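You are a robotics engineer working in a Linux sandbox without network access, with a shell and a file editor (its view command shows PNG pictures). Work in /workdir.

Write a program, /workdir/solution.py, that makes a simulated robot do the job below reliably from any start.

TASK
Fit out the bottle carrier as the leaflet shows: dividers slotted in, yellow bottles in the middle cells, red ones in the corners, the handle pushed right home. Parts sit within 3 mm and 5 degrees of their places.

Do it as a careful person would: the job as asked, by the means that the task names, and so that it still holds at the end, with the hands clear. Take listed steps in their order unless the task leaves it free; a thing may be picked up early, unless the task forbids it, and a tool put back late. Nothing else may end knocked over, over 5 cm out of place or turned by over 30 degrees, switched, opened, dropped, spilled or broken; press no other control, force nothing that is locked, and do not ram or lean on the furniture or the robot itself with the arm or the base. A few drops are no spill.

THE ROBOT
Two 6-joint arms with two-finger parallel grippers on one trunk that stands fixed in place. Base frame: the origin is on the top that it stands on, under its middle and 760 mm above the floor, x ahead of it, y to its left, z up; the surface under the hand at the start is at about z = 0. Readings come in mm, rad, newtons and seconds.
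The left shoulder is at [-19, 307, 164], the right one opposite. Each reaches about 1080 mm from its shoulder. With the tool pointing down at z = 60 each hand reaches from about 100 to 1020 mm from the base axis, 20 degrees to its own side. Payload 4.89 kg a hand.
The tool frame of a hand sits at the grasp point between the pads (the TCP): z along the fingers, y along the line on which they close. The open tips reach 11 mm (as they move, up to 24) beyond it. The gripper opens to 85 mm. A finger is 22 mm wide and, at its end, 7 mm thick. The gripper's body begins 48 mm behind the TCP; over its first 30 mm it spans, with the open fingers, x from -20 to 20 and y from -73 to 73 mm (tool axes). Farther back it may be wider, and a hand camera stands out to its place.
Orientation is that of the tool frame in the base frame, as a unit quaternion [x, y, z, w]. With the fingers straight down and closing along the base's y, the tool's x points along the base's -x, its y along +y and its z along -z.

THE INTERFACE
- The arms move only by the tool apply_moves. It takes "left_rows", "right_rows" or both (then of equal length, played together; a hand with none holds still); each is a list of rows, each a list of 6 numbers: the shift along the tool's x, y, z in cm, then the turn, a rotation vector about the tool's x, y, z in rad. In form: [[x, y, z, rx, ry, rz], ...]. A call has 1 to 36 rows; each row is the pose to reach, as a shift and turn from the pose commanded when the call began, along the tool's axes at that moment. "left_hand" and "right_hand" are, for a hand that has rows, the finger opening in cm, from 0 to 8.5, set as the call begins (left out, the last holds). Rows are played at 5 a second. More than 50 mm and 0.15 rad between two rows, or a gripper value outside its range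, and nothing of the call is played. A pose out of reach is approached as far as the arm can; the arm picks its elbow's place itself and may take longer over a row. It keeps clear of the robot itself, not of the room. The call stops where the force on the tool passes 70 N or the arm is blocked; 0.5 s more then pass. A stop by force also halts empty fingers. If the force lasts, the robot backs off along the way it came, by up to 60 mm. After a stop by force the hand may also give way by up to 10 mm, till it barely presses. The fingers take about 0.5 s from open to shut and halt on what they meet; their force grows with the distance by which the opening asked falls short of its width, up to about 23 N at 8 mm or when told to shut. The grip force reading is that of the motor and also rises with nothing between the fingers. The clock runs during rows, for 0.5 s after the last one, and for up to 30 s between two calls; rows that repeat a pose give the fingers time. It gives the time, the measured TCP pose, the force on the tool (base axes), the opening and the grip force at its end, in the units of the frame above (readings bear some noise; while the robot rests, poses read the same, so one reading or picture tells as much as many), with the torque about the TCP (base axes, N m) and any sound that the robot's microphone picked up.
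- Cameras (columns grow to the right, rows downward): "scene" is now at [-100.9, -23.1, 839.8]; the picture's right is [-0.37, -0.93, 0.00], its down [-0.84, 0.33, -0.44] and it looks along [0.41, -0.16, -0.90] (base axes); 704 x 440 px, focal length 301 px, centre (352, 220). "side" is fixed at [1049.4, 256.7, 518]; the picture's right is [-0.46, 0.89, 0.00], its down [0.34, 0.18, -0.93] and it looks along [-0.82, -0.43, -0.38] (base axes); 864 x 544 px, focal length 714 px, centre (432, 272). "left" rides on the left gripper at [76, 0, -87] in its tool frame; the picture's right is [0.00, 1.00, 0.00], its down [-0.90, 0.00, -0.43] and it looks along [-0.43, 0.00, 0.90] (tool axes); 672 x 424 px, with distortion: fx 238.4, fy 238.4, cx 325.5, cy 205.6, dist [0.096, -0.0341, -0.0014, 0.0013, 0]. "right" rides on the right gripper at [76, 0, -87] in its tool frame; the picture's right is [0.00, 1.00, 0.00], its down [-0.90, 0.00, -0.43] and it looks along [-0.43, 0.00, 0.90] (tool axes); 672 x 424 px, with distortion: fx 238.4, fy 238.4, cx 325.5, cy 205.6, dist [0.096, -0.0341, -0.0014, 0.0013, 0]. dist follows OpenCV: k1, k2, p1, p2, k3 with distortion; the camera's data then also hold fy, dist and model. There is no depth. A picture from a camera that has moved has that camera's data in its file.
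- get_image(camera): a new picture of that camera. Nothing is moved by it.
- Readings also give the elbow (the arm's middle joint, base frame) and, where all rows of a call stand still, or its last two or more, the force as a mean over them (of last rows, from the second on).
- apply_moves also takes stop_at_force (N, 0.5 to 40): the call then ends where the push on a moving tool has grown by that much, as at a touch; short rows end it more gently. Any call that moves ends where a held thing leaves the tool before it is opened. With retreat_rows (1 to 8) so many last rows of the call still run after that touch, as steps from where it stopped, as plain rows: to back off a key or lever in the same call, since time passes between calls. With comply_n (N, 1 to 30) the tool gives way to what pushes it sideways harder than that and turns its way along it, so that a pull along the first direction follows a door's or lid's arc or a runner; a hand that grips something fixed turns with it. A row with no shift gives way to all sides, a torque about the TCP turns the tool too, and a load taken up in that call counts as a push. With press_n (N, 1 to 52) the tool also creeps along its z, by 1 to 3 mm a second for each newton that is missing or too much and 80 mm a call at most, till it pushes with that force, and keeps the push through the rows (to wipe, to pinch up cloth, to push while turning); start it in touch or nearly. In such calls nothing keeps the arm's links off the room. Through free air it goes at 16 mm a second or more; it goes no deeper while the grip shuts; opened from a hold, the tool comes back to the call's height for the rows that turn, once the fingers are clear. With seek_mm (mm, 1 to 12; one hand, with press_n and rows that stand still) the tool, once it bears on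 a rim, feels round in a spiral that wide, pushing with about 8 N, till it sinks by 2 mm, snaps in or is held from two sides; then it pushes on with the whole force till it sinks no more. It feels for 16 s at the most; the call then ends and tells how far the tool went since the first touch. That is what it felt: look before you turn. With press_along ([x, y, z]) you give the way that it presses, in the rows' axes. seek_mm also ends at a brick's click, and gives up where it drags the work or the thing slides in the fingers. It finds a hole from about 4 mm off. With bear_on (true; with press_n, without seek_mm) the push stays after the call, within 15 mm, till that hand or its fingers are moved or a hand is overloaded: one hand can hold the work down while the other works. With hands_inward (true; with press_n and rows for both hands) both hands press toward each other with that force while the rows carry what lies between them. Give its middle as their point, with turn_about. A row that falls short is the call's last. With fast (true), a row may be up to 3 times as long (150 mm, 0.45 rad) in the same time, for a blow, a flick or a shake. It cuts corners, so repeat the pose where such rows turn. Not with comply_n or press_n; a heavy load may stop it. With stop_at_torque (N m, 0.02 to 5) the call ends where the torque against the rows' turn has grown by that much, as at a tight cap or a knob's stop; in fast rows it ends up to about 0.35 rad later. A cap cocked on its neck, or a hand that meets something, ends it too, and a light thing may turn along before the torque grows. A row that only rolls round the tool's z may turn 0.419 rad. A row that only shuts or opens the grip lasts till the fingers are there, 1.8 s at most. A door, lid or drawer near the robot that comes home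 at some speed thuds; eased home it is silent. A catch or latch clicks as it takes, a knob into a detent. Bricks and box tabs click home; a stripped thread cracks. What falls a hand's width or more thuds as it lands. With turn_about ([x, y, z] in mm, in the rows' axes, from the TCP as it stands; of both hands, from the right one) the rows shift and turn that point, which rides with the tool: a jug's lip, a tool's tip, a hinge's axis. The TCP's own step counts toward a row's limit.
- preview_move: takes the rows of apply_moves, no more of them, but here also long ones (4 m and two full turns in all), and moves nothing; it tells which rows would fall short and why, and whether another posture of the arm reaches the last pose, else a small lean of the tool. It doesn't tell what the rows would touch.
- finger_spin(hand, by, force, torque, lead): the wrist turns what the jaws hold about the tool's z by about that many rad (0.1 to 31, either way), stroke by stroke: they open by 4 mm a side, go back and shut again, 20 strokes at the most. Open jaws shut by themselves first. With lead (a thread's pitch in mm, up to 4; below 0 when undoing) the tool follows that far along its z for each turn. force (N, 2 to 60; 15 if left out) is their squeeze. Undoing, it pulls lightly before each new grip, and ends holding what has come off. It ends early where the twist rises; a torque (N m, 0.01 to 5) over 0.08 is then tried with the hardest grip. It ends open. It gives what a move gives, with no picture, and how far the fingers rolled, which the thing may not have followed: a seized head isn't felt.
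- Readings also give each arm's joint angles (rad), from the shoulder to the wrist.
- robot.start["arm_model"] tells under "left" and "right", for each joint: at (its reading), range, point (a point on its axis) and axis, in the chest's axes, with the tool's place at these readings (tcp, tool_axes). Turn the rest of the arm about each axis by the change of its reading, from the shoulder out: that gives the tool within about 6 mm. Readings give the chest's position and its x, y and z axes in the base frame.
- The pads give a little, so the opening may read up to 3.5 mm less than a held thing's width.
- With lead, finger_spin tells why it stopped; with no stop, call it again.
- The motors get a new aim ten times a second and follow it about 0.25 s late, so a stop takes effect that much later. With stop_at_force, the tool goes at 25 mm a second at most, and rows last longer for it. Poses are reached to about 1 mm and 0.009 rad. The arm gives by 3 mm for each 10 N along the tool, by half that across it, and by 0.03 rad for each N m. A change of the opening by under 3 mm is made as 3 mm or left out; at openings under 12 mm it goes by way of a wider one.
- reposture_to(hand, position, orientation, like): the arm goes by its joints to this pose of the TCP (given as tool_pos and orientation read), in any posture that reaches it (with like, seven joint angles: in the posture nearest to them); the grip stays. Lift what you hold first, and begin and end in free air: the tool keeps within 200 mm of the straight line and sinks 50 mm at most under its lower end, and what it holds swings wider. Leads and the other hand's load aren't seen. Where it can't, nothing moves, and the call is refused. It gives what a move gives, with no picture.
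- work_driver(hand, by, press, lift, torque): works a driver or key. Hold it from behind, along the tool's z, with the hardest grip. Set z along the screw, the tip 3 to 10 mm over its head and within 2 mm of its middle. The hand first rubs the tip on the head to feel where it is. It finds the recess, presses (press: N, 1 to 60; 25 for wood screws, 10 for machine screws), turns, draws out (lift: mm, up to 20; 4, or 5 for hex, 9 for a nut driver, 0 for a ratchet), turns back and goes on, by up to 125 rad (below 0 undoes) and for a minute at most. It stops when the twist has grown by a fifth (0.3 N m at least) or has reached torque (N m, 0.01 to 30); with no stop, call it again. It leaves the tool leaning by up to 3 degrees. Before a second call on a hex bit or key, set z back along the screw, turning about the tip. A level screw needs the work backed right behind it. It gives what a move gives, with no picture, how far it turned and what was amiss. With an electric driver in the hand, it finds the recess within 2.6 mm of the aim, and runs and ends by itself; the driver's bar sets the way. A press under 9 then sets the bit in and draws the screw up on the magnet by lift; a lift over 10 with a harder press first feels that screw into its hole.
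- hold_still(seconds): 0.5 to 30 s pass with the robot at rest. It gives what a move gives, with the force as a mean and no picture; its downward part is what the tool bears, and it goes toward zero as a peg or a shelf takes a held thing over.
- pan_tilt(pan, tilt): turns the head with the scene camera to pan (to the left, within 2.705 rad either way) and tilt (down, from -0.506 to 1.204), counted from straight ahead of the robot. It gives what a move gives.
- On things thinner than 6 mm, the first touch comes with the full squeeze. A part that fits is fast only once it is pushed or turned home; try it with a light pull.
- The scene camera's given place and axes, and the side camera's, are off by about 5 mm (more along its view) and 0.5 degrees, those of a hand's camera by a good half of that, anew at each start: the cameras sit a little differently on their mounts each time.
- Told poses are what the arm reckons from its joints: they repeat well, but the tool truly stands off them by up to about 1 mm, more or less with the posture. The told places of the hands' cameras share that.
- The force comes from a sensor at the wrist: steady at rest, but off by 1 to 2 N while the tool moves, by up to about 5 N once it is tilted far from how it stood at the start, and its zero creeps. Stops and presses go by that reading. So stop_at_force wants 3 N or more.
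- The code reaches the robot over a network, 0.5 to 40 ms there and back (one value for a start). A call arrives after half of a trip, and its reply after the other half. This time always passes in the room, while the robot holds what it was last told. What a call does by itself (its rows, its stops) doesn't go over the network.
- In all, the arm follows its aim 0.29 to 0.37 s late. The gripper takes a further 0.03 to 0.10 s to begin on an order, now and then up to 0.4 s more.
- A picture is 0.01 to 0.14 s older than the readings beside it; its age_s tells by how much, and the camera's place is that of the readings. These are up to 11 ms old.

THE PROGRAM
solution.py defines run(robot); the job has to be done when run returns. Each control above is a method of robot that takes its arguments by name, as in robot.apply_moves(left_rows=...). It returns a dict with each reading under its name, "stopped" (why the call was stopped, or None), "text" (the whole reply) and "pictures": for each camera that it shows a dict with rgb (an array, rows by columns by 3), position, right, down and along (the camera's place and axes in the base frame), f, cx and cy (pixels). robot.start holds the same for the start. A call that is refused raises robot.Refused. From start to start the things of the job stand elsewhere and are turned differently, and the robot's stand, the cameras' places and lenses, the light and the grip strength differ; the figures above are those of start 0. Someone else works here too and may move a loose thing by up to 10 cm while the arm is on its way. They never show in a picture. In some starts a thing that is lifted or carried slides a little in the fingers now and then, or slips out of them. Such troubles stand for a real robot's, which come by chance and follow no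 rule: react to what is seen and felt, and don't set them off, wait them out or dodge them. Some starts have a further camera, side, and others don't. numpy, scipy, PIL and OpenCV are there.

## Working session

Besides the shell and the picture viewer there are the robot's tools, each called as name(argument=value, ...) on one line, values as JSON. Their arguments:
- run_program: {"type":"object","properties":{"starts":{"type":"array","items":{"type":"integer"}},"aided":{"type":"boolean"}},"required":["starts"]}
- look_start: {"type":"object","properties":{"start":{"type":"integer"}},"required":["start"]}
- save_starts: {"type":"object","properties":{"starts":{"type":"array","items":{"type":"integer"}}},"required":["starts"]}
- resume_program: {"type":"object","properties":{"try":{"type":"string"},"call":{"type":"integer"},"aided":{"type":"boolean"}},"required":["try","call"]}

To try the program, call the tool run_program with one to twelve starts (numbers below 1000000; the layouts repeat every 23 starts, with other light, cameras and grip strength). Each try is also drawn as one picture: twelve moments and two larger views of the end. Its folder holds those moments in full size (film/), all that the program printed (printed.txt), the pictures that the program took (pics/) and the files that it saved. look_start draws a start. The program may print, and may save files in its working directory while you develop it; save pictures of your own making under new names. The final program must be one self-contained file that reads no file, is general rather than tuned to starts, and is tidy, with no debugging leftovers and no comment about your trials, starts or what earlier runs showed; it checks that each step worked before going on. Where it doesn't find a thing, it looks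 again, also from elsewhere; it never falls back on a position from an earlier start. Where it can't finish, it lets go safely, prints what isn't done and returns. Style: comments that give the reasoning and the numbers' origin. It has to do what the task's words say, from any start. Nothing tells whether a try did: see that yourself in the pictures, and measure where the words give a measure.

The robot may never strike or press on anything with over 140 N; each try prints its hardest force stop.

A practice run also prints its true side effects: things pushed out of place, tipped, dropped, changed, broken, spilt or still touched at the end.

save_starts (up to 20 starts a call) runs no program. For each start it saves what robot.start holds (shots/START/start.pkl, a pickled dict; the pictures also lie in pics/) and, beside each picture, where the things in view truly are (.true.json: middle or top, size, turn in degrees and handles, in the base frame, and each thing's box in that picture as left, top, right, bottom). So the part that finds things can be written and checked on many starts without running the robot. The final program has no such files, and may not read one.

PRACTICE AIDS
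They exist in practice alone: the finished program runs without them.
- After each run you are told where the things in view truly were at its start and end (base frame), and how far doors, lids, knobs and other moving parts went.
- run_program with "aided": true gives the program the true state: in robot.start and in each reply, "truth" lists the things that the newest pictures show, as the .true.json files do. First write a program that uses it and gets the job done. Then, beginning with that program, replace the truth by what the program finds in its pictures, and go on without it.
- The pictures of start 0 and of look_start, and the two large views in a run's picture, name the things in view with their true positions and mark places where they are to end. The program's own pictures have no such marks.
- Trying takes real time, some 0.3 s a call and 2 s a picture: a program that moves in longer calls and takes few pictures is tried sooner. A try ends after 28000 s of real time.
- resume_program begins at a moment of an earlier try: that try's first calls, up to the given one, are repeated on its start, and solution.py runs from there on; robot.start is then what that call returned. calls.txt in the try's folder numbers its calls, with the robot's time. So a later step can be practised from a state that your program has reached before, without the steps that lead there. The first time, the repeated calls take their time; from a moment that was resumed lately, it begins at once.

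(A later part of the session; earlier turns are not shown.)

```bash
cd /workdir; cat src/g_scene.py; sed -n 60,160p src/f_finding.py; cat dev/tail.py
```

```text
# ------------------------------------------------------------------ knowing where everything is

STOCK = {("long", None): 1, ("short", None): 2, ("bottle", "yellow"): 2, ("bottle", "red"): 4, ("handle", None): 1}
# The patterns to look for, and the heights at which their origins may rest: on a board, or on the table beside it.
RESTS = [("bottle", BOARD_TOP), ("handle", CRADLE), ("long", BOARD_TOP), ("short", BOARD_TOP),
         ("bottle", 0.0), ("long", 0.0), ("short", 0.0),
         *(("fallen " + kind, base + half) for base in (0, BOARD_TOP)
           for kind, half in (("bottle", BOTTLE_RADIUS), ("handle", ROD_RADIUS), ("long", SHEET / 2), ("short", SHEET / 2)))]
# The share of its outline that has to lie on edges for a thing to count as seen. It is about 0.75 where the thing is,
# and 0.25 to 0.4 by chance.
PROOF = {"carrier": 0.45, "long": 0.5, "short": 0.5, "handle": 0.45, "bottle": 0.46}


class Mishap(Exception):
    """A step went wrong, and has to be begun again."""


def in_view(fit):
    """Whether enough of a thing's outline is in the picture to judge it by: 100 mm of a part's, 400 mm of the carrier's."""
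    return fit.count >= (100 if fit.thing.kind == "carrier" else 25)


def seen(fit):
    return in_view(fit) and fit.support >= PROOF[fit.thing.kind]


def plain(fit):
    """Shifted along its length, a thing still lays much of its outline on edges; so only a wide pass is beyond doubt."""
    return in_view(fit) and fit.support >= PROOF[fit.thing.kind] + 0.12


def verify(views, thing, others):
    """Fit a thing to all views. The cameras disagree by a few mm, so each view has its own say on whether it is there."""
    fit = refit(views, thing, others, 8)
    if len(views) > 1:
        singles = [refit([view], Thing(thing.kind, fit.pose), others, 4, search=False) for view in views]
        fit.support = np.average([some.support for some in singles], weights=[some.count + 1e-6 for some in singles])
    return fit


class Scene:
    """The cameras, and what they have shown so far."""

    def __init__(self, body):
        self.body, self.things = body, body.things
        self.things.append(Thing("fixtures", np.eye(4)))
        self.mounts = {camera: np.eye(4) for camera in (*HANDS, "scene")}   # corrections of the cameras' told places
        self.carrier = None
        self.seats = {}         # the parts that are in the carrier, with their poses in its frame

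    def look(self, camera):
        picture = self.body.robot.get_image(camera=camera)["pictures"][camera]
        for hand, load in self.body.load.items():
            if load:
                load[0].pose = self.body.tool(hand) @ inverse(load[1])
        balls = np.vstack([self.body.balls(hand) for hand in HANDS])
        housing = np.linalg.norm(balls[:, :3] - picture["position"], axis=1) < balls[:, 3] + 30
        return View(picture, self.mounts[camera], balls[~housing])

    def look_from(self, hand, poses):
        """Pictures from those of the tool poses that the hand can get to."""
        return [self.look(hand) for T in poses if not self.body.travel(hand, T)]

    def loose(self):
        held = [load[0] for load in self.body.load.values() if load]
        return [thing for thing in self.things if (thing.kind, thing.colour) in STOCK and thing not in self.seats and thing not in held]

    def besides(self, part):
        return [thing for thing in self.things if thing is not part]

    def missing(self, kind, colour):
        return STOCK[kind, colour] - sum((thing.kind, thing.colour) == (kind, colour) for thing in self.things)

    def move_carrier(self, where):
        # Its x points to the robot's right, the end at which the leaflet shows the handle going in.
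        self.carrier.pose = where @ turn(Z, 180 * (where[1, 0] > 0))
        for part, seat in self.seats.items():
            part.pose = self.carrier.pose @ seat

    def discover(self, views, name, base, others, accept=lambda thing: True):
        """The best fit of a pattern in the views that does not overlap one of the others, or None."""
        best, most = None, 0
        pattern = PATTERNS[name]
        hopefuls = ((score, thing) for score, thing in candidates(views, pattern, base, others) if accept(thing) and not overlaps(thing, others))
        for score, thing in islice(hopefuls, 5):
            fit = verify(views, thing, others)
            if seen(fit) and score * fit.support > most and not overlaps(Thing(thing.kind, fit.pose), others):
                best, most = fit, score * fit.support
                if plain(fit):
                    break
        return best

    def gather(self, views):
        """Add the parts that are still missing, as far as the views show them; first those that are beyond doubt."""
        for sure, (name, base) in product((plain, seen), RESTS):
            kind = PATTERNS[name].kind
            while any(self.missing(*sort) > 0 for sort in STOCK if sort[0] == kind):
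                fit = self.discover(views, name, base, self.things, lambda thing: self.missing(thing.kind, thing.colour) > 0)
                if not fit or not sure(fit):
                    break
                self.things.append(Thing(kind, fit.pose, fit.thing.colour))

    def look_down(self):
        """The head's picture of the table, with both arms out of its way."""
        for hand in HANDS:      # straight up first, as it may not yet be known what stands round them
            if self.body.aim[hand][2, 3] < 415:
                self.body.go(hand, raised(self.body.aim[hand], 420))
        for hand in sorted(("right", "left"), key=self.body.usual, reverse=True):     # a change of posture needs most room
            self.body.park(hand)
        self.body.now = self.body.robot.pan_tilt(pan=0.0, tilt=1.15)
        return self.look("scene")

    def lookouts(self, hand, wide):
        """Tool poses from which a hand's camera looks straight down (a lean of 25) on its own side of the carrier."""
        y = self.carrier.pose[1, 3] if self.carrier else 0
        spots = [(480, 0), (480, 200), (300, 330), (480, 400)] if wide else [(380, 180), (360, 300)]
        return [hand_down((x, y + SIDE[hand] * out, 340), 0, 25) for x, out in spots]

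    def find_carrier(self, views):
        fit = self.discover(views, "carrier", 0.0, self.things[:1])
        if fit and not self.carrier:
            self.carrier = Thing("carrier", fit.pose)
            self.things.append(self.carrier)
        if fit:
            self.move_carrier(fit.pose)
        return bool(fit)

    def calibrate(self, hand):
        """Turning the hand over the carrier tells the camera's true mount from the carrier's true place."""
        views = []
        for yaws in ((0, 90, -90), (45, -45)):
            views += self.look_from(hand, [hand_down(self.carrier.pose[:3, 3] + 290 * Z, SIDE[hand] * yaw, 10) for yaw in yaws])
            result = calibrate(views, self.carrier, self.things)
            if result:
                self.mounts[hand] = result[0]
                self.move_carrier(result[1])
                for view in views:
                    view.pose = view.told @ result[0]
                return views
            self.find_carrier(views[-1:])
        raise Stuck(f"the {hand} camera did not show the carrier clearly")

    def survey(self, first=False):
        """Find the carrier and all loose parts afresh: with the head, then with the hands, from more places if need be."""
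        head = self.look_down()
        if not self.carrier or not seen(refit([head], self.carrier, self.things, 15)):
            if not self.find_carrier([head]) and not self.find_carrier(self.look_from("left", self.lookouts("left", True))):
                raise Stuck("the carrier was not found")
        views = []
        for hand in ("right", "left"):
            views += self.calibrate(hand) if first else []
            views += self.look_from(hand, self.lookouts(hand, False))
        # The head's camera is about 10 mm off at the table; the carrier, which the hands have measured, sets it right.
        fit = refit([head], self.carrier, self.things, 15)
        if seen(fit):
            head.pose = self.carrier.pose @ inverse(fit.pose) @ head.pose
            self.mounts["scene"] = inverse(head.told) @ head.pose
        upended = [thing for thing in self.loose() if on_end(thing)]    # only the hands stand a divider so
        for hand in (None, "left", "right"):
            views += self.look_from(hand, self.lookouts(hand, True)) if hand else [head]
            for thing in self.loose():
                self.things.remove(thing)
            self.things += [thing for thing in upended if seen(verify(views, thing, self.things))]
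            self.gather(views)
            if not any(self.missing(*sort) for sort in STOCK):
                break

    def follow(self, view, thing, sure=plain):
        """Check a resting thing against a picture, and search for it unless that leaves one sure. Tells if it was seen."""
        fit = likelier(refit([view], thing, self.things, 1.5, search=False), refit([view], thing, self.things, 8), 0.06)
        if in_view(fit) and not sure(fit):
            others = [other for other in self.things if other is not thing and not (thing is self.carrier and other in self.seats)]
            rests = [("carrier", 0.0)] if thing is self.carrier else [rest for rest in RESTS if PATTERNS[rest[0]].kind == thing.kind]

            def near(new):      # someone may move a thing by 100 mm
                return new.colour == thing.colour and np.linalg.norm(middle(new) - middle(thing)) < 150

            for name, base in rests:
                fit = likelier(fit, self.discover([view], name, base, others, near), 0.12 if seen(fit) else 0.04)
        if seen(fit) and thing is self.carrier:
            self.move_carrier(fit.pose)
        elif seen(fit):
            thing.pose = fit.pose
        return seen(fit)

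    def review(self, hand, part):
        """Look at a part that is about to be taken, and at what stands round it. Tells if the part is there.

        A divider on its end merges with the wall on which it leans, so that is left for the fingers to tell."""
        view = self.look(hand)
        for thing in [self.carrier, *self.loose()]:
            if thing is not part and not on_end(thing) and np.linalg.norm((middle(thing) - middle(part))[:2]) < 200:
                self.follow(view, thing, sure=seen)
        return on_end(part) or self.follow(view, part)
    """Its knob is higher than its tip by the slope, as it is on a flat top."""
    return Pattern("handle", 2 * slope, strip(0, ROD_LENGTH, ROD_RADIUS) + strip(ROD_LENGTH, HANDLE_LENGTH, KNOB_RADIUS),
                   [(x, y) for x in (229, 236) for y in (-5, 5)], ["green"], 360, turn(Y, -slope) @ ON_SIDE)


WALL_MIDDLE = (HALF_INNER + HALF_OUTER) / 2
PATTERNS = {
    "carrier": Pattern("carrier", WALL_TOP, [line for s in (-1, 1) for line in strip(-END_OUTER, END_OUTER, 4, s * WALL_MIDDLE)],
                       [(u, v) for u in (-98, -50, 0, 50, 98) for v in (-WALL_MIDDLE, WALL_MIDDLE)], ["wood"], 180),
    "long": sheet_pattern("long"),
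    "short": sheet_pattern("short"),
    "fallen long": fallen_sheet_pattern("long"),
    "fallen short": fallen_sheet_pattern("short"),
    "handle": handle_pattern(0),
    "fallen handle": handle_pattern(np.degrees((KNOB_RADIUS - ROD_RADIUS) / ROD_LENGTH)),
    "bottle": Pattern("bottle", BOTTLE_HEIGHT, chain([CAP_RADIUS * np.array([np.cos(a), np.sin(a)]) for a in np.linspace(0, 2 * np.pi, 25)]),
                      [(0, 0), (9, 0), (0, 9), (-9, 0), (0, -9)], ["red", "yellow"], 1),
    "fallen bottle": Pattern("bottle", 0, strip(0, 90, BOTTLE_RADIUS)[::2] + 3 * strip(CAP_FOOT, BOTTLE_HEIGHT, CAP_RADIUS),
                             [(8, 0), (75, 0), (95, 0), (157, -8), (157, 0), (157, 8)], ["red", "yellow"], 360, ON_SIDE),
}


def plan(views, z, things):
    """The views laid onto a level plane and averaged: edge votes and tints. Only what lies in the plane agrees in all."""
    points = np.stack([*np.meshgrid(REACH_X, REACH_Y), np.full((len(REACH_Y), len(REACH_X)), z)], -1)
    total, count = 0, 0
    for view in views:
        seen = view.sees(points[2::5, 2::5].reshape(-1, 3), things).reshape(points[2::5, 2::5].shape[:2])
        seen = cv2.resize(seen.astype(np.float32), points.shape[1::-1])
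        rgb = view.sample(view.pixels(points))
        colours = tints(rgb)
        total, count = total + seen * np.array([*soften(edge_votes(rgb), 1.0), *colours.values()]), count + seen
    mean = total / (count + 0.3)
    return mean[:BEARINGS], dict(zip(colours, mean[BEARINGS:]))


def candidates(views, pattern, base, things):
    """The likeliest places for a pattern whose origin is at the height base, the best first."""
    votes, colours = plan(views, base + pattern.height, things)
    rim = int(HANDLE_LENGTH / GRID) + 5
    layers = np.pad(np.array([*votes, *(colours[name] for name in pattern.colours)]), ((0, 0), (rim, rim), (rim, rim)))
    shape = votes.shape[1:]

    def mean(indices, points):
        total = np.zeros(shape, np.float32)
        for index, (x, y) in zip(indices, np.rint(points / GRID).astype(int) + rim):
            total += layers[index, y:y + shape[0], x:x + shape[1]]
        return total / len(points)

    best, best_yaw, best_colour = np.zeros(shape, np.float32), np.zeros(shape), np.zeros(shape, int)
    for yaw in pattern.yaws:
        R = turn(Z, yaw)[:2, :2].T
        edges = mean(bearing_index(pattern.directions @ R), pattern.points @ R)
        for k in range(len(pattern.colours)):
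            score = edges * mean([BEARINGS + k] * len(pattern.spots), pattern.spots @ R)
            better = score > best
            best[better], best_yaw[better], best_colour[better] = score[better], yaw, k
    rows, columns = np.nonzero((best == cv2.dilate(best, np.ones((13, 13), np.uint8))) & (best > 0.01))
    for row, column in sorted(zip(rows, columns), key=lambda at: -best[at]):
        where = shift(REACH_X[column], REACH_Y[row], base) @ turn(Z, best_yaw[row, column]) @ pattern.attitude
        colour = pattern.colours[best_colour[row, column]] if pattern.kind == "bottle" else None
        yield best[row, column], Thing(pattern.kind, where, colour)


def overlaps(thing, others):
    """Whether a thing would be inside the carrier, run through one of the others, or be one of them once more."""
    if thing.kind == "carrier":
        return False
    balls = place_balls(thing.pose, PART_BALLS[thing.kind])
    inside = [np.all(np.abs(place(inverse(other.pose), balls[:, :3])[:, :2]) < (END_OUTER, HALF_OUTER), axis=1).any()
              for other in others if other.kind == "carrier"]
    again = [np.linalg.norm(middle(other) - middle(thing)) < 25 for other in others if other.kind == thing.kind]
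    return any(inside) or any(again) or clearance(balls, others) < -4


def likelier(known, other, margin):
    """Of two fits the first, which is nearer to what was known before, unless the other one is clearly better.

    A pose at which nearly all of the thing is hidden fits well by chance, so it also has to explain more of the picture."""
    better = other and other.support > known.support + margin and other.support * other.count > known.support * known.count
    return other if better else known


def refit(views, thing, others, slack, search=True):
    """Fit a resting thing that may have been shifted by up to slack mm and turned a little."""
    vertical = np.arange(3) == np.argmax(np.abs(thing.pose[2, :3]))     # which of its own axes
    turnable = np.array([1, 1, thing.kind not in TURNED])

    def fit(height, tilt):
        ranges = np.r_[np.where(vertical, height, slack), np.where(vertical, 2 + slack / 3, tilt) * turnable]
        return Fit(views, thing, others, ranges, pose(middle(thing), thing.pose[:3, :3]), search)

    level = fit(1.5, 0)
    if search and (not vertical[2] if thing.kind in TURNED else vertical[1]):
        # One that lies on its side may be propped on a clip or on a board's edge, but it cannot sink into the table.
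        propped = fit(15, 25)
        if lowest(place_balls(propped.pose, PART_BALLS[thing.kind])) > -4:
            return likelier(level, propped, 0.1)
    return level
# ---- development logging only
import pickle as _pk, sys as _sys, time as _tm, traceback as _tb
_L=open('log.txt','w'); _S={'n':0,'truth':None}
def _log(*a): print(*a,file=_L,flush=True)
def _r(v,n=1): return np.round(np.asarray(v,float),n).tolist()
def _stack():
    f=_sys._getframe(2); out=[]
    while f and f.f_code.co_name!='run':
        n=f.f_code.co_name
        if n not in('play','follow','go','move','<listcomp>','_look','step','put_in','wrapped','look_from') or (n=='follow' and 'view' in f.f_locals): out.append(n)
        f=f.f_back
    return '<'.join(out[:3])
class _Logged:
    def __init__(s,robot): s.r=robot; s.start=robot.start; s.Refused=robot.Refused
    def __getattr__(s,k): return getattr(s.r,k)
    def apply_moves(s,**a):
        n=s.r.apply_moves(**a); h='left' if 'left_rows' in a else 'right'
        extra=[l for l in n['text'].split('\n') if not l.startswith(('left_','right_','chest','head','t:','left joints','right joints','truth'))]
        ex=' '.join(extra).replace('the force on the tool changed by as much as was asked; the commanded pose now lies on the row\'s line, as far along as the tool got','TOUCH')
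        _log(f"  {h[0]} t{n['t']} n{len(a[h+'_rows'])} f{a.get('stop_at_force','')} p{n[h+'_tool_pos']} F{n[h+'_force']} M{n[h+'_torque']} w{n[h+'_width']} {_stack()}",ex[:200])
        return n
    def reposture_to(s,**a):
        try: n=s.r.reposture_to(**a)
        except s.Refused as e: _log('REPOSTURE refused',e); raise
        h=a['hand']; _log('REPOSTURE',h,n['t'],n[h+'_tool_pos'],n[h+'_joint angles'],_r(a['like'],2),n['stopped']); return n
    def get_image(s,camera):
        r=s.r.get_image(camera=camera); _S['pic']=dict(r['pictures'][camera]); _S['truth']=r.get('truth'); return r
_NAMES={'long':'long divider','short':'short divider','handle':'carrier handle','carrier':'bottle carrier'}
def _err(th):
    ts=[t for t in _S['truth'] or [] if t['name']==(_NAMES.get(th.kind) or f'small {th.colour} bottle')]
    if not ts: return ''
    t=min(ts,key=lambda t:np.linalg.norm(middle(th)-t['centre']))
    out=f"ERR{_r(middle(th)-t['centre'])} tilt {t['tilt']}/{angle_between(th.pose[:3,2],Z):.1f}"
    if th.kind in('carrier','long','short'): out+=f" dyaw {(heading(th.pose[:3,0])-t['yaw']+90)%180-90:.1f}"
    return out
_look0=Scene.look
def _look(self,camera):
    v=_look0(self,camera); p=_S['pic']; _S['n']+=1; b=self.body; tag=_stack(); al=self.things+[l[0] for l in b.load.values() if l and l[0] not in self.things]
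    p.update(truth=_S['truth'],camera=camera,mount=self.mounts[camera],now={k:x for k,x in b.now.items() if k not in('pictures','truth','arm_model')},
             things=[(t.kind,t.pose,t.colour,t in self.seats) for t in al],load={h:(al.index(l[0]),l[1]) for h,l in b.load.items() if l})
    nm=f"{_S['n']:03d}_{tag.split('<')[0]}"; _pk.dump(p,open(nm+'.pkl','wb')); _log('PIC',nm,camera,tag,'cpu %.0f'%_tm.process_time()); return v
Scene.look=_look
_fit0=Fit.__init__
def _fit(self,views,thing,*a,**k):
    _fit0(self,views,thing,*a,**k); tag=_stack()
    if 'discover' not in tag and 'calibrate' not in tag and 'verify' not in tag:
        _log(f"      fit {thing.kind} s{self.support:.2f} n{self.count} {_r(self.numbers)} sd{_r(getattr(self,'spread',0),2)} {_err(Thing(thing.kind,self.pose,thing.colour))} {tag.split('<')[0]}")
Fit.__init__=_fit
def _wrap(owner,nm,after):
    f=getattr(owner,nm) if owner else globals()[nm]
    def wrapped(*a,**k):
        r=f(*a,**k); after(r,*a,**k); return r
    setattr(owner,nm,wrapped) if owner else globals().__setitem__(nm,wrapped)
def _after_survey(r,self,**k):
    for t in self.things[1:]: _log('   KNOWN',t.kind,t.colour,_r(middle(t)),'seated' if t in self.seats else '')
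_wrap(Scene,'survey',_after_survey)
_wrap(Scene,'discover',lambda r,self,views,nm,*a,**k:_log('      discover',nm,len(views),r and (round(r.support,2),r.count,_r(middle(Thing(r.thing.kind,r.pose))))))
_wrap(None,'choose',lambda r,body,hands,part,*a,**k:_log('CHOSE',part.kind,_r(middle(part),0),round(r[0],1),r[1] and (r[1].hand,_r(r[1].hold[:3,3],0),'lean',_r(angle_between((part.pose@r[1].hold)[:3,2],-Z),0)),'cpu %.0f'%_tm.process_time()))
_wrap(Job,'settle',lambda r,self,*a:_log('SETTLED',r))
_wrap(Job,'press',lambda r,self,*a:_log('PRESSED',r))
_step0=Job.step
def _step(self,steps):
    a=steps[0]; _log('=== STEP',a[:2],_r(a[2][:3,3])); return _step0(self,steps)
Job.step=_step
_print=print
def print(*a,**k):
    _print(*a,**k)
    if 'file' not in k: _log('>>>',*a)
_run=run
def run(robot):
    try: _run(_Logged(robot))
    except Exception: print(_tb.format_exc())
```

```bash
cd /workdir; for f in runs/04[0-5]*/log.txt runs/047*/log.txt; do echo "== $f"; grep "push_home" $f | grep "leg<" | awk '{print $2,$3,$4,$5,$6,$7,$8,$9,$10,$14,$15,$16,$17}' | tail -6; done 2>/dev/null | head -150
```

```text
== runs/040_start104/log.txt
== runs/041_start104/log.txt
== runs/042_start102/log.txt
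== runs/042_start103/log.txt
t665.8 n8 f6 p[226.7, 16.4, 210.8] F[1.3, -1.3, 0.6] w15.6 leg<advance<push_home  
t668.2 n7 f6 p[226.0, 32.4, 208.9] F[1.3, 0.5, 0.6] w15.6 leg<advance<push_home stopped in
t670.6 n4 f20.0 p[225.7, 18.5, 212.3] F[1.4, 0.7, -2.5] w15.6 leg<advance<push_home  
t672.9 n7 f6 p[225.6, 40.4, 212.6] F[1.2, -0.4, -2.1] w15.6 leg<advance<push_home  
t675.1 n7 f12 p[225.5, 52.1, 212.7] F[0.6, -1.9, -2.6] w15.6 leg<advance<push_home  
t676.7 n8 f8.0 p[225.6, 54.2, 212.8] F[1.4, 0.0, -3.4] w15.6 leg<advance<push_home stopped in
== runs/042_start104/log.txt
t693.7 n8 f6 p[223.9, 16.0, 210.3] F[-0.9, 1.0, 1.1] w15.6 leg<advance<push_home  
t696.3 n7 f6 p[224.2, 31.8, 208.5] F[-0.5, 1.3, 1.6] w15.6 leg<advance<push_home stopped in
t698.1 n4 f20.0 p[224.0, 18.7, 211.2] F[-0.3, 1.2, -1.0] w15.6 leg<advance<push_home  
t700.4 n7 f6 p[224.6, 36.6, 211.2] F[0.4, 0.8, 0.1] w15.6 leg<advance<push_home stopped in
t702.7 n7 f12 p[224.4, 50.8, 211.3] F[-0.6, -1.3, -2.7] w15.6 leg<advance<push_home  
t704.2 n8 f8.0 p[224.2, 53.4, 211.3] F[-0.2, 0.3, 0.1] w15.6 leg<advance<push_home stopped in
== runs/042_start105/log.txt
t643.1 n8 f6 p[226.6, -82.4, 210.4] F[-0.8, -0.2, 1.3] w15.2 leg<advance<push_home  
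t645.8 n7 f6 p[225.9, -58.2, 211.1] F[-0.4, 0.4, 1.7] w15.2 leg<advance<push_home  
t648.1 n7 f12 p[226.2, -46.0, 211.6] F[-0.2, -0.7, 0.1] w15.2 leg<advance<push_home  
t649.5 n8 f8.0 p[226.0, -45.7, 211.1] F[-0.3, -1.3, 1.1] w15.2 leg<advance<push_home stopped in
== runs/042_start106/log.txt
t640.1 n8 f6 p[225.5, 14.5, 210.5] F[0.9, -1.2, 0.7] w15.6 leg<advance<push_home  
t642.7 n7 f6 p[225.2, 39.7, 211.4] F[-0.1, -1.5, 0.9] w15.6 leg<advance<push_home  
t645.0 n7 f12 p[224.9, 50.5, 211.2] F[0.6, -0.8, 0.8] w15.6 leg<advance<push_home  
t646.5 n8 f8.0 p[225.1, 51.5, 211.3] F[0.7, -1.5, 0.4] w15.6 leg<advance<push_home stopped in
== runs/042_start108/log.txt
t647.9 n8 f6 p[225.7, -33.2, 212.4] F[-0.8, 0.4, -0.1] w15.5 leg<advance<push_home  
t650.5 n7 f6 p[225.2, -12.9, 212.7] F[-0.6, 0.7, 0.6] w15.5 leg<advance<push_home stopped in
t652.9 n7 f12 p[225.3, 2.9, 212.9] F[-0.1, 0.0, -0.5] w15.5 leg<advance<push_home  
t654.4 n7 f8.0 p[225.1, 3.8, 212.6] F[-0.4, -0.1, -0.3] w15.5 leg<advance<push_home stopped in
== runs/042_start109/log.txt
t863.5 n8 f6 p[224.9, -81.9, 211.0] F[-0.6, 0.1, -0.2] w15.6 leg<advance<push_home  
t866.1 n7 f6 p[225.1, -58.6, 212.1] F[-0.8, 0.5, -0.9] w15.6 leg<advance<push_home  
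t868.5 n7 f12 p[225.1, -46.8, 212.0] F[-0.4, 0.5, -0.3] w15.6 leg<advance<push_home  
t869.8 n7 f8.0 p[225.0, -46.5, 212.1] F[-0.4, -0.3, -0.3] w15.6 leg<advance<push_home stopped in
== runs/042_start98/log.txt
t752.5 n8 f6 p[225.6, -81.4, 210.8] F[0.2, -1.5, 1.0] w15.7 leg<advance<push_home  
t755.2 n7 f6 p[225.5, -55.8, 211.2] F[0.6, -0.5, 4.0] w15.7 leg<advance<push_home  
t757.5 n7 f12 p[225.5, -45.5, 211.1] F[-0.7, -4.5, 3.6] w15.7 leg<advance<push_home  
t759.0 n8 f8.0 p[225.5, -45.2, 211.1] F[-0.1, -0.6, 1.2] w15.7 leg<advance<push_home stopped in
== runs/043_start102/log.txt
t663.1 n8 f6 p[225.0, -83.3, 211.0] F[-0.2, -0.2, 1.1] w15.6 leg<advance<push_home  
t665.9 n7 f6 p[225.1, -59.0, 211.9] F[0.6, -0.2, 2.5] w15.6 leg<advance<push_home  
t668.3 n7 f12 p[224.8, -48.0, 211.8] F[0.3, 0.0, 1.0] w15.6 leg<advance<push_home  
t669.8 n8 f8.0 p[224.5, -47.0, 211.7] F[0.0, -0.1, 0.8] w15.6 leg<advance<push_home stopped in
== runs/043_start110/log.txt
t653.8 n8 f6 p[225.4, 15.7, 210.0] F[0.0, -0.1, 1.2] w15.5 leg<advance<push_home  
t656.5 n7 f6 p[226.3, 40.2, 210.7] F[0.2, -0.6, 2.2] w15.5 leg<advance<push_home  
t658.7 n7 f12 p[226.2, 51.4, 210.7] F[-0.4, -0.5, 1.0] w15.5 leg<advance<push_home  
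t660.2 n8 f8.0 p[225.9, 52.5, 210.5] F[0.1, 0.3, 0.8] w15.5 leg<advance<push_home stopped in
== runs/043_start112/log.txt
t697.4 n8 f6 p[225.5, -83.7, 210.1] F[-0.2, 0.3, 0.0] w15.5 leg<advance<push_home  
t699.9 n7 f6 p[225.0, -64.6, 210.1] F[-0.5, 0.4, 0.5] w15.5 leg<advance<push_home stopped in
t702.2 n7 f12 p[225.1, -46.6, 211.1] F[-0.1, -3.0, 0.0] w15.5 leg<advance<push_home  
t703.5 n7 f8.0 p[225.1, -46.4, 210.9] F[-0.7, 0.1, 0.2] w15.5 leg<advance<push_home stopped in
== runs/043_start115/log.txt
t660.7 n8 f6 p[225.9, -85.4, 210.4] F[0.6, 0.3, 1.5] w15.6 leg<advance<push_home  
t663.4 n7 f6 p[225.2, -61.8, 211.2] F[0.7, -0.2, -0.8] w15.1 leg<advance<push_home  
t665.8 n7 f12 p[225.3, -49.4, 210.8] F[0.8, -0.2, -0.5] w15.1 leg<advance<push_home  
t667.2 n7 f8.0 p[225.2, -48.4, 210.9] F[0.6, -0.6, -0.1] w15.6 leg<advance<push_home stopped in
== runs/043_start116/log.txt
t647.8 n8 f6 p[223.7, -31.5, 210.6] F[1.7, -0.7, 0.2] w15.5 leg<advance<push_home  
t650.5 n7 f6 p[223.7, -5.8, 211.1] F[1.0, -1.5, 1.0] w15.5 leg<advance<push_home  
t652.8 n7 f12 p[223.6, 4.9, 211.1] F[1.2, -1.2, 0.8] w15.5 leg<advance<push_home  
t654.1 n8 f8.0 p[223.5, 5.3, 211.5] F[1.4, -1.9, 0.7] w15.5 leg<advance<push_home stopped in
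== runs/043_start117/log.txt
t631.8 n8 f6 p[224.5, -81.9, 210.5] F[-0.2, 0.5, 1.0] w15.6 leg<advance<push_home  
t634.4 n7 f6 p[224.7, -57.4, 211.0] F[0.0, 0.3, 0.8] w15.6 leg<advance<push_home  
t636.6 n7 f12 p[224.9, -46.2, 210.8] F[-0.5, 0.2, 0.8] w15.6 leg<advance<push_home  
t638.0 n8 f8.0 p[224.8, -45.2, 210.9] F[0.1, 0.3, 1.2] w15.6 leg<advance<push_home stopped in
== runs/043_start118/log.txt
t642.7 n8 f6 p[225.5, -83.7, 211.8] F[0.8, -1.7, 0.2] w15.7 leg<advance<push_home  
t646.1 n7 f6 p[225.1, -62.6, 212.3] F[0.8, -0.7, 0.3] w15.7 leg<advance<push_home stopped in
t648.3 n7 f12 p[224.9, -47.4, 212.2] F[0.6, -1.3, 0.2] w15.7 leg<advance<push_home  
t649.9 n8 f8.0 p[224.9, -46.3, 212.0] F[0.8, -2.4, 0.2] w15.7 leg<advance<push_home stopped in
== runs/043_start119/log.txt
t650.4 n8 f6 p[225.7, -82.9, 210.5] F[-0.6, -0.2, -0.4] w15.6 leg<advance<push_home  
t652.9 n7 f6 p[225.0, -63.5, 210.3] F[-1.4, -0.7, 3.3] w15.6 leg<advance<push_home stopped in
t655.2 n7 f12 p[225.1, -46.6, 210.7] F[-0.4, -1.3, -0.3] w15.2 leg<advance<push_home  
t656.5 n8 f8.0 p[225.1, -46.6, 210.7] F[-0.5, -1.1, -0.6] w15.2 leg<advance<push_home stopped in
== runs/044_start120/log.txt
t651.7 n8 f6 p[225.3, -84.3, 210.7] F[0.1, -0.4, 0.7] w15.2 leg<advance<push_home  
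t654.4 n7 f6 p[225.5, -59.2, 211.0] F[-0.2, -1.2, 0.6] w15.2 leg<advance<push_home  
t656.8 n7 f12 p[225.5, -47.5, 211.1] F[-0.2, -0.9, 0.9] w15.2 leg<advance<push_home  
t658.2 n8 f8.0 p[225.3, -47.0, 210.6] F[0.2, 0.1, 1.7] w15.6 leg<advance<push_home stopped in
== runs/044_start122/log.txt
t652.5 n8 f6 p[225.0, -83.4, 209.8] F[0.9, -1.0, 0.3] w15.6 leg<advance<push_home  
t655.1 n7 f6 p[224.9, -58.0, 210.7] F[0.8, -1.1, 0.7] w15.6 leg<advance<push_home  
t657.4 n7 f12 p[225.0, -46.9, 210.7] F[0.7, -1.3, 0.2] w15.6 leg<advance<push_home  
t658.8 n7 f8.0 p[224.9, -46.3, 210.6] F[0.7, -1.3, 0.8] w15.6 leg<advance<push_home stopped in
== runs/044_start123/log.txt
t656.4 n8 f6 p[225.3, 18.5, 211.3] F[-0.4, -0.5, -0.7] w15.5 leg<advance<push_home  
t659.9 n7 f6 p[225.2, 42.8, 212.2] F[-0.8, -1.7, 1.9] w15.5 leg<advance<push_home  
t662.8 n7 f12 p[225.3, 54.7, 212.1] F[-0.9, -2.7, 0.1] w15.5 leg<advance<push_home  
t664.2 n8 f8.0 p[225.3, 55.1, 212.5] F[-0.7, 1.1, 1.1] w15.5 leg<advance<push_home stopped in
== runs/044_start124/log.txt
t655.5 n8 f6 p[225.3, 17.1, 210.5] F[0.5, -0.8, -0.4] w15.7 leg<advance<push_home  
t658.2 n7 f6 p[225.4, 41.3, 211.3] F[0.6, 0.2, 0.1] w15.7 leg<advance<push_home  
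t660.5 n7 f12 p[225.3, 52.7, 211.5] F[0.3, -0.3, 0.2] w15.7 leg<advance<push_home  
t662.0 n7 f8.0 p[225.2, 53.4, 211.4] F[0.1, -0.3, 0.0] w15.7 leg<advance<push_home stopped in
== runs/044_start125/log.txt
t660.5 n8 f6 p[225.7, -81.6, 211.2] F[-0.2, -0.5, 0.3] w15.7 leg<advance<push_home  
t663.2 n7 f6 p[224.7, -57.9, 211.4] F[0.2, 0.0, 0.2] w15.7 leg<advance<push_home  
t665.5 n7 f12 p[224.6, -45.5, 211.5] F[0.2, 0.2, 0.1] w15.7 leg<advance<push_home  
t666.9 n8 f8.0 p[224.6, -45.0, 211.5] F[0.2, 0.1, 0.6] w15.7 leg<advance<push_home stopped in
== runs/044_start126/log.txt
t630.1 n8 f6 p[225.5, 17.9, 209.9] F[-0.5, -1.3, 0.5] w15.7 leg<advance<push_home  
t633.4 n7 f6 p[224.7, 42.7, 211.2] F[-1.0, -0.7, 3.7] w15.7 leg<advance<push_home  
t636.2 n7 f12 p[224.6, 53.9, 211.2] F[0.6, -0.7, 1.4] w15.7 leg<advance<push_home  
t637.7 n8 f8.0 p[224.6, 54.4, 211.3] F[0.6, -0.1, 1.4] w15.7 leg<advance<push_home stopped in
== runs/044_start127/log.txt
t642.8 n8 f6 p[225.2, 16.2, 210.9] F[0.2, -0.5, 0.0] w15.5 leg<advance<push_home  
t645.4 n7 f6 p[225.3, 41.0, 211.3] F[0.2, -0.3, -0.4] w15.5 leg<advance<push_home  
t647.7 n7 f12 p[225.0, 51.3, 211.5] F[0.2, -0.3, -0.6] w15.5 leg<advance<push_home  
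t649.1 n8 f8.0 p[225.0, 52.5, 211.7] F[0.3, -0.2, 0.3] w15.5 leg<advance<push_home stopped in
== runs/044_start128/log.txt
t652.3 n8 f6 p[223.6, -81.9, 210.2] F[-0.1, -0.9, 0.9] w15.6 leg<advance<push_home  
t654.8 n7 f6 p[223.6, -63.3, 210.9] F[0.5, -0.5, 0.4] w15.6 leg<advance<push_home stopped in
t657.2 n7 f12 p[223.9, -45.9, 211.1] F[0.5, -0.9, 0.1] w15.6 leg<advance<push_home  
t658.5 n7 f8.0 p[223.9, -45.7, 211.0] F[0.2, -1.8, 0.6] w15.6 leg<advance<push_home stopped in
== runs/044_start129/log.txt
t654.4 n8 f6 p[226.4, 17.4, 209.6] F[-0.3, 0.6, 0.0] w15.5 leg<advance<push_home  
t657.0 n7 f6 p[225.4, 41.3, 210.6] F[-0.2, 0.9, 1.9] w15.5 leg<advance<push_home  
t659.4 n7 f12 p[225.7, 52.7, 210.8] F[0.2, 0.4, -0.4] w15.5 leg<advance<push_home  
t660.8 n8 f8.0 p[225.6, 53.2, 210.7] F[0.0, -0.4, -0.7] w15.5 leg<advance<push_home stopped in
== runs/044_start131/log.txt
t631.0 n8 f6 p[223.9, -31.9, 211.2] F[0.6, -0.4, -0.7] w15.5 leg<advance<push_home  
t633.7 n7 f6 p[224.3, -6.9, 211.9] F[3.2, -1.5, 0.4] w15.5 leg<advance<push_home  
t636.0 n7 f12 p[224.4, 3.7, 212.4] F[0.5, -1.5, -0.6] w15.5 leg<advance<push_home  
t637.5 n8 f8.0 p[224.0, 5.0, 212.6] F[0.6, -1.2, -1.0] w15.5 leg<advance<push_home stopped in
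== runs/044_start132/log.txt
t722.8 n8 f6 p[223.8, -82.2, 210.7] F[1.1, -1.5, 0.9] w15.6 leg<advance<push_home  
t725.5 n7 f6 p[224.2, -57.5, 211.5] F[3.3, -2.3, 0.8] w15.6 leg<advance<push_home  
t727.8 n7 f12 p[223.9, -45.3, 211.2] F[0.6, -1.3, 0.3] w15.6 leg<advance<push_home  
t729.2 n7 f8.0 p[223.9, -45.1, 211.1] F[0.6, -1.0, 0.0] w15.6 leg<advance<push_home stopped in
== runs/044_start133/log.txt
t652.9 n8 f6 p[224.7, 16.2, 210.7] F[0.1, 0.1, -0.1] w15.6 leg<advance<push_home  
t655.5 n7 f6 p[224.8, 41.3, 211.0] F[0.2, -0.3, 0.2] w15.6 leg<advance<push_home  
t657.8 n7 f12 p[225.1, 52.5, 211.4] F[-0.3, -0.2, -0.5] w15.6 leg<advance<push_home  
t659.2 n8 f8.0 p[225.2, 53.0, 211.2] F[0.0, -0.8, -0.4] w15.6 leg<advance<push_home stopped in
== runs/045_start122/log.txt
t652.0 n8 f6 p[225.2, -83.0, 210.3] F[0.4, -1.2, 0.5] w15.6 leg<advance<push_home  
t654.7 n7 f6 p[224.8, -59.1, 210.9] F[0.5, -1.7, 0.6] w15.6 leg<advance<push_home  
t657.0 n7 f12 p[224.9, -47.0, 211.4] F[0.5, -1.0, 0.7] w15.6 leg<advance<push_home  
t658.5 n7 f8.0 p[224.7, -46.3, 210.6] F[0.2, -1.9, 1.3] w15.6 leg<advance<push_home stopped in
== runs/047_start214/log.txt
t696.8 n4 f20.0 p[225.8, -81.2, 204.8] F[1.0, 2.2, 2.5] w15.7 leg<advance<push_home  
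t699.0 n7 f7 p[225.9, -66.5, 205.1] F[0.4, 0.3, -0.2] w15.7 leg<advance<push_home stopped in
```

```bash
cd /workdir; cat runs/047_start214/log.txt | tail -70 | cut -c1-190; cat runs/047_start214/printed.txt; grep -n "" runs/046_start214/calls.txt | tail -75 | cut -c1-200
```

```text
  r t677.2 n4 f20.0 p[224.7, -79.4, 215.4] F[0.4, 0.7, -2.0] M[0.1, 0.06, 0.03] w15.7 leg<advance<push_home 
  r t679.3 n7 f6 p[225.2, -67.6, 214.5] F[0.1, 1.2, -1.5] M[0.15, 0.01, 0.01] w15.7 leg<advance<push_home stopped in row 7 (right hand): TOUCH
PIC 085_sight right sight<leg<advance cpu 46
      fit handle s0.72 n69 [0.0, 0.1, 0.4, -0.0, 0.4, -0.0] sd[0.67, 0.09, 0.74, 0.17, 0.75, 0.08] ERR[0.5, -1.5, 1.3] tilt 91/89.9 measure_load
      fit handle s0.74 n70 [0.0, 0.1, 0.6, -0.0, 0.6, -0.0] sd[2.0, 0.09, 1.11, 0.17, 1.11, 0.08] ERR[0.5, -1.5, 0.9] tilt 91/90.1 measure_load
      fit carrier s0.65 n289 [-0.1, 0.2, 0.1, 0.0] sd[0.1, 0.13, 0.27, 0.07] ERR[0.8, 0.2, 0.7] tilt 0/0.0 dyaw 0.1 fit
      fit carrier s0.65 n288 [-0.1, 0.2, 0.1, 0.0] sd[0.1, 0.13, 0.27, 0.07] ERR[0.8, 0.2, 0.7] tilt 0/0.0 dyaw 0.1 fit
  r t681.1 n4 f20.0 p[225.1, -81.7, 209.2] F[-0.2, 2.0, 2.3] M[-0.37, 0.01, 0.02] w15.7 leg<advance<push_home 
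  r t683.2 n7 f6 p[225.4, -68.6, 209.1] F[0.3, 0.6, 2.8] M[-0.37, 0.06, 0.02] w15.7 leg<advance<push_home stopped in row 6 (right hand): TOUCH
PIC 086_sight right sight<leg<advance cpu 46
      fit handle s0.72 n70 [-0.0, -0.2, 0.0, 0.0, -0.2, 0.0] sd[0.67, 0.1, 0.76, 0.17, 0.77, 0.09] ERR[0.5, -0.7, 0.2] tilt 89/88.9 measure_load
      fit handle s0.69 n70 [-0.0, -0.2, 0.1, 0.0, -0.4, 0.0] sd[2.0, 0.1, 1.17, 0.17, 1.16, 0.08] ERR[0.5, -0.7, 0.4] tilt 89/88.6 measure_load
      fit carrier s0.67 n277 [-0.2, -0.2, 0.0, 0.1] sd[0.1, 0.13, 0.26, 0.07] ERR[0.6, 0.4, 0.7] tilt 0/0.0 dyaw 0.2 fit
      fit carrier s0.67 n277 [-0.2, -0.3, 0.0, 0.1] sd[0.1, 0.14, 0.26, 0.07] ERR[0.5, 0.4, 0.7] tilt 0/0.0 dyaw 0.2 fit
  r t685.0 n4 f20.0 p[228.5, -82.5, 211.4] F[-3.2, 3.0, 0.6] M[-0.25, 0.04, -0.43] w15.7 leg<advance<push_home 
  r t687.1 n7 f7 p[228.1, -68.6, 211.7] F[-1.3, 1.8, -1.5] M[0.07, 0.01, -0.16] w15.7 leg<advance<push_home stopped in row 7 (right hand): TOUCH
PIC 087_sight right sight<leg<advance cpu 46
      fit handle s0.67 n69 [0.0, -0.2, -0.3, 0.0, -0.4, 0.2] sd[0.67, 0.1, 0.78, 0.17, 0.79, 0.09] ERR[0.4, -1.4, -0.2] tilt 90/89.9 measure_load
      fit handle s0.67 n73 [0.0, -0.2, -0.7, 0.0, -0.7, 0.2] sd[2.0, 0.1, 1.19, 0.17, 1.22, 0.09] ERR[0.4, -1.4, 0.6] tilt 90/89.6 measure_load
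      fit carrier s0.70 n269 [-0.3, 0.3, 0.2, -0.4] sd[0.09, 0.13, 0.28, 0.07] ERR[-0.2, -0.3, 0.9] tilt 0/0.0 dyaw -0.2 fit
      fit carrier s0.71 n269 [-0.3, 0.3, 0.2, -0.4] sd[0.09, 0.14, 0.28, 0.07] ERR[-0.1, -0.3, 0.9] tilt 0/0.0 dyaw -0.2 fit
  r t688.9 n4 f20.0 p[222.7, -82.1, 212.3] F[3.4, 1.9, -0.6] M[-0.04, 0.09, 0.36] w15.7 leg<advance<push_home 
  r t691.1 n7 f7 p[222.8, -67.7, 212.6] F[2.4, 1.6, -2.0] M[0.15, 0.07, 0.13] w15.7 leg<advance<push_home stopped in row 7 (right hand): TOUCH
PIC 088_sight right sight<leg<advance cpu 47
      fit handle s0.69 n71 [0.0, 0.2, 0.3, -0.0, 0.1, -0.2] sd[0.67, 0.1, 0.78, 0.17, 0.79, 0.09] ERR[-0.1, -0.5, 0.6] tilt 90/89.8 measure_load
      fit handle s0.70 n71 [0.0, 0.3, 1.1, -0.0, -0.2, -0.2] sd[2.0, 0.1, 1.32, 0.17, 1.36, 0.09] ERR[-0.1, -0.5, 0.1] tilt 90/89.5 measure_load
      fit carrier s0.68 n278 [-0.3, 0.0, 0.1, 0.2] sd[0.09, 0.13, 0.27, 0.07] ERR[-0.1, -0.0, 1.0] tilt 0/0.0 dyaw -0.0 fit
      fit carrier s0.68 n278 [-0.3, 0.1, 0.1, 0.2] sd[0.09, 0.13, 0.27, 0.08] ERR[-0.1, -0.0, 1.0] tilt 0/0.0 dyaw -0.0 fit
  r t692.9 n4 f20.0 p[225.6, -81.3, 220.2] F[0.8, 1.3, -2.1] M[0.17, 0.05, 0.08] w15.7 leg<advance<push_home 
  r t695.0 n7 f7 p[225.7, -68.7, 220.6] F[0.6, 0.6, -0.6] M[-0.06, 0.11, 0.0] w15.7 leg<advance<push_home stopped in row 6 (right hand): TOUCH
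PIC 089_sight right sight<leg<advance cpu 47
      fit handle s0.75 n76 [0.0, 0.1, 0.6, -0.0, 1.4, 0.0] sd[0.67, 0.1, 0.76, 0.17, 0.77, 0.09] ERR[0.7, -0.4, 2.3] tilt 93/91.1 measure_load
      fit handle s0.75 n82 [-1.0, 0.0, 0.3, -0.0, 3.0, 0.0] sd[0.73, 0.09, 1.03, 0.17, 0.98, 0.08] ERR[0.6, -1.2, 0.5] tilt 93/92.7 measure_load
      fit carrier s0.73 n282 [-1.8, -0.0, 0.0, -0.2] sd[0.09, 0.12, 0.28, 0.07] ERR[0.9, -0.2, 1.0] tilt 0/0.0 dyaw -0.2 fit
      fit carrier s0.71 n283 [-2.0, 0.0, 0.2, -0.2] sd[0.09, 0.12, 0.28, 0.07] ERR[0.9, -0.1, 1.1] tilt 0/0.0 dyaw -0.2 fit
  r t696.8 n4 f20.0 p[225.8, -81.2, 204.8] F[1.0, 2.2, 2.5] M[-0.43, 0.15, 0.01] w15.7 leg<advance<push_home 
  r t699.0 n7 f7 p[225.9, -66.5, 205.1] F[0.4, 0.3, -0.2] M[0.02, 0.04, 0.01] w15.7 leg<advance<push_home stopped in row 6 (right hand): TOUCH
PIC 090_sight right sight<leg<advance cpu 47
      fit handle s0.71 n69 [0.0, -0.2, -0.6, 0.0, -1.1, 0.0] sd[0.67, 0.1, 0.76, 0.17, 0.8, 0.09] ERR[-0.2, -1.6, -1.8] tilt 88/88.9 measure_load
      fit handle s0.70 n66 [-0.0, -0.2, -0.7, 0.0, -2.7, 0.0] sd[2.0, 0.1, 1.22, 0.17, 1.26, 0.09] ERR[-0.2, -1.7, 0.4] tilt 88/87.3 measure_load
      fit carrier s0.68 n271 [-0.8, -0.2, -0.1, 0.0] sd[0.09, 0.14, 0.25, 0.07] ERR[0.7, -0.4, 0.9] tilt 0/0.0 dyaw -0.2 fit
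      fit carrier s0.65 n270 [-1.0, -0.1, -0.1, -0.0] sd[0.09, 0.14, 0.26, 0.07] ERR[0.7, -0.2, 0.9] tilt 0/0.0 dyaw -0.2 fit
  r t700.8 n4 f20.0 p[225.8, -80.9, 211.2] F[0.0, 1.1, -1.8] M[0.06, 0.06, -0.04] w15.7 leg<advance<push_home 
  r t703.3 n7 f12 p[225.6, -55.7, 211.7] F[0.4, 0.2, -1.1] M[0.19, 0.05, 0.02] w15.7 leg<advance<push_home 
PIC 091_sight right sight<leg<advance cpu 47
      fit handle s0.66 n74 [0.9, 0.1, 0.2, -0.0, -0.8, -0.0] sd[0.33, 0.1, 0.72, 0.17, 0.73, 0.09] ERR[0.7, 0.3, -0.2] tilt 90/89.6 measure_load
      fit handle s0.69 n74 [1.2, 0.1, -0.4, -0.0, -0.6, -0.0] sd[0.5, 0.1, 1.19, 0.17, 1.1, 0.09] ERR[0.8, 0.7, 0.2] tilt 90/89.7 measure_load
      fit carrier s0.70 n297 [0.1, 0.3, -0.3, -0.0] sd[0.1, 0.13, 0.24, 0.07] ERR[1.0, -0.5, 0.6] tilt 0/0.0 dyaw -0.2 fit
      fit carrier s0.70 n296 [0.1, 0.3, -0.3, -0.0] sd[0.1, 0.13, 0.24, 0.07] ERR[1.0, -0.5, 0.6] tilt 0/0.0 dyaw -0.2 fit
  r t705.6 n7 f12 p[225.7, -44.6, 212.1] F[0.5, 0.1, -0.1] M[0.02, 0.09, 0.02] w15.7 leg<advance<push_home 
  r t707.0 n7 f8.0 p[225.5, -43.5, 211.6] F[0.5, 0.9, 0.4] M[-0.16, 0.04, 0.01] w15.7 leg<advance<push_home stopped in row 4 (right hand): TOUCH
  r t708.7 n4 f p[225.5, -43.7, 211.5] F[0.7, 0.5, 0.1] M[-0.07, 0.08, 0.01] w32.3 grip<release<push_home 
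  r t710.6 n6 f p[225.3, -44.2, 268.5] F[0.3, 0.5, -0.2] M[-0.05, 0.04, -0.01] w32.3 rise<push_home<settle 
PIC 092_shows right shows<settle<_step cpu 48
      fit carrier s0.69 n366 [-0.2, -0.3, -0.1, 0.0] sd[0.12, 0.11, 0.28, 0.07] ERR[0.7, -0.3, 0.6] tilt 0/0.0 dyaw -0.2 fit
      fit carrier s0.69 n367 [-0.2, -0.3, -0.0, 0.0] sd[0.13, 0.11, 0.28, 0.07] ERR[0.7, -0.2, 0.6] tilt 0/0.0 dyaw -0.2 fit
      fit handle s0.75 n105 [0.5, -0.3, 0.1] sd[0.11, 0.66, 1.29] ERR[0.6, -3.9, 0.5] tilt 90/90.0 shows
  r t714.7 n16 f p[225.7, -129.1, 300.5] F[0.7, 1.3, 0.1] M[-0.16, 0.11, 0.02] w32.3 travel<shows<settle 
PIC 093_shows right shows<settle<_step cpu 48
      fit carrier s0.82 n375 [-0.6, 0.0, -0.7, 0.0] sd[0.1, 0.08, 0.18, 0.07] ERR[0.7, 0.3, -0.1] tilt 0/0.0 dyaw -0.2 fit
      fit carrier s0.82 n375 [-0.6, 0.0, -0.7, 0.0] sd[0.1, 0.08, 0.18, 0.07] ERR[0.7, 0.4, -0.1] tilt 0/0.0 dyaw -0.2 fit
      fit handle s0.72 n111 [0.9, 1.4, -0.8] sd[0.4, 0.79, 1.27] ERR[1.0, -1.6, -1.0] tilt 90/90.0 shows
  r t718.8 n16 f p[225.9, -163.8, 300.6] F[1.0, 1.3, 0.3] M[-0.16, 0.15, -0.03] w32.3 travel<shows<settle 
PIC 094_shows right shows<settle<_step cpu 48
      fit carrier s0.81 n327 [-0.3, 0.1, -0.2, 0.0] sd[0.1, 0.12, 0.23, 0.07] ERR[0.8, 0.7, -0.3] tilt 0/0.0 dyaw -0.2 fit
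      fit carrier s0.82 n327 [-0.3, 0.1, -0.2, 0.0] sd[0.1, 0.12, 0.23, 0.07] ERR[0.8, 0.7, -0.3] tilt 0/0.0 dyaw -0.2 fit
      fit handle s0.68 n128 [0.4, 2.4, -0.1] sd[0.13, 0.18, 1.38] ERR[0.5, -0.3, -0.5] tilt 90/90.0 shows
SETTLED True
  r t723.3 n18 f p[400.4, -286.2, 730.2] F[0.7, -0.9, -1.5] M[0.13, -0.1, 0.12] w32.3 travel<park 
>>> The carrier is fitted out.
The carrier is fitted out.
275:275 722.9 s apply_moves
276:276 725.0 s apply_moves
277:277 725.0 s get_image
278:278 726.7 s apply_moves
279:279 728.9 s apply_moves
280:280 728.9 s get_image
281:281 730.6 s apply_moves
282:282 732.9 s apply_moves
283:283 732.9 s get_image
284:284 734.6 s apply_moves
285:285 736.7 s apply_moves
286:286 736.7 s get_image
287:287 738.6 s apply_moves
288:288 740.8 s apply_moves
289:289 740.8 s get_image
290:290 742.5 s apply_moves
291:291 745.0 s apply_moves
292:292 745.0 s get_image
293:293 747.3 s apply_moves
294:294 748.8 s apply_moves
295:295 750.5 s apply_moves
296:296 752.4 s apply_moves
297:297 752.4 s get_image
298:298 756.4 s apply_moves
299:299 756.4 s get_image
300:300 760.5 s apply_moves
301:301 760.5 s get_image
302:302 762.5 s apply_moves
303:303 766.8 s apply_moves
304:304 767.8 s pan_tilt
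305:305 767.8 s get_image
306:306 771.7 s apply_moves
307:307 771.7 s get_image
308:308 773.6 s apply_moves
309:309 773.6 s get_image
310:310 777.3 s apply_moves
311:311 781.0 s apply_moves
312:312 781.0 s get_image
313:313 782.9 s apply_moves
314:314 782.9 s get_image
315:315 789.6 s apply_moves
316:316 789.6 s get_image
317:317 791.9 s apply_moves
318:318 791.9 s get_image
319:319 794.4 s apply_moves
320:320 794.4 s get_image
321:321 796.7 s apply_moves
322:322 796.7 s get_image
323:323 805.4 s apply_moves
324:324 809.1 s apply_moves
325:325 809.1 s get_image
326:326 811.4 s apply_moves
327:327 811.4 s get_image
328:328 813.9 s apply_moves
329:329 813.9 s get_image
330:330 816.2 s apply_moves
331:331 816.2 s get_image
332:332 826.0 s apply_moves
333:333 830.5 s apply_moves
334:334 830.5 s get_image
335:335 834.4 s apply_moves
336:336 834.4 s get_image
337:337 841.6 s apply_moves
338:338 845.3 s apply_moves
339:339 847.0 s apply_moves
340:340 849.1 s apply_moves
341:341 850.5 s apply_moves
342:342 852.2 s apply_moves
343:343 854.0 s apply_moves
344:344 854.0 s get_image
345:345 858.1 s apply_moves
346:346 858.1 s get_image
347:347 862.2 s apply_moves
348:348 862.2 s get_image
349:349 867.3 s apply_moves
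```

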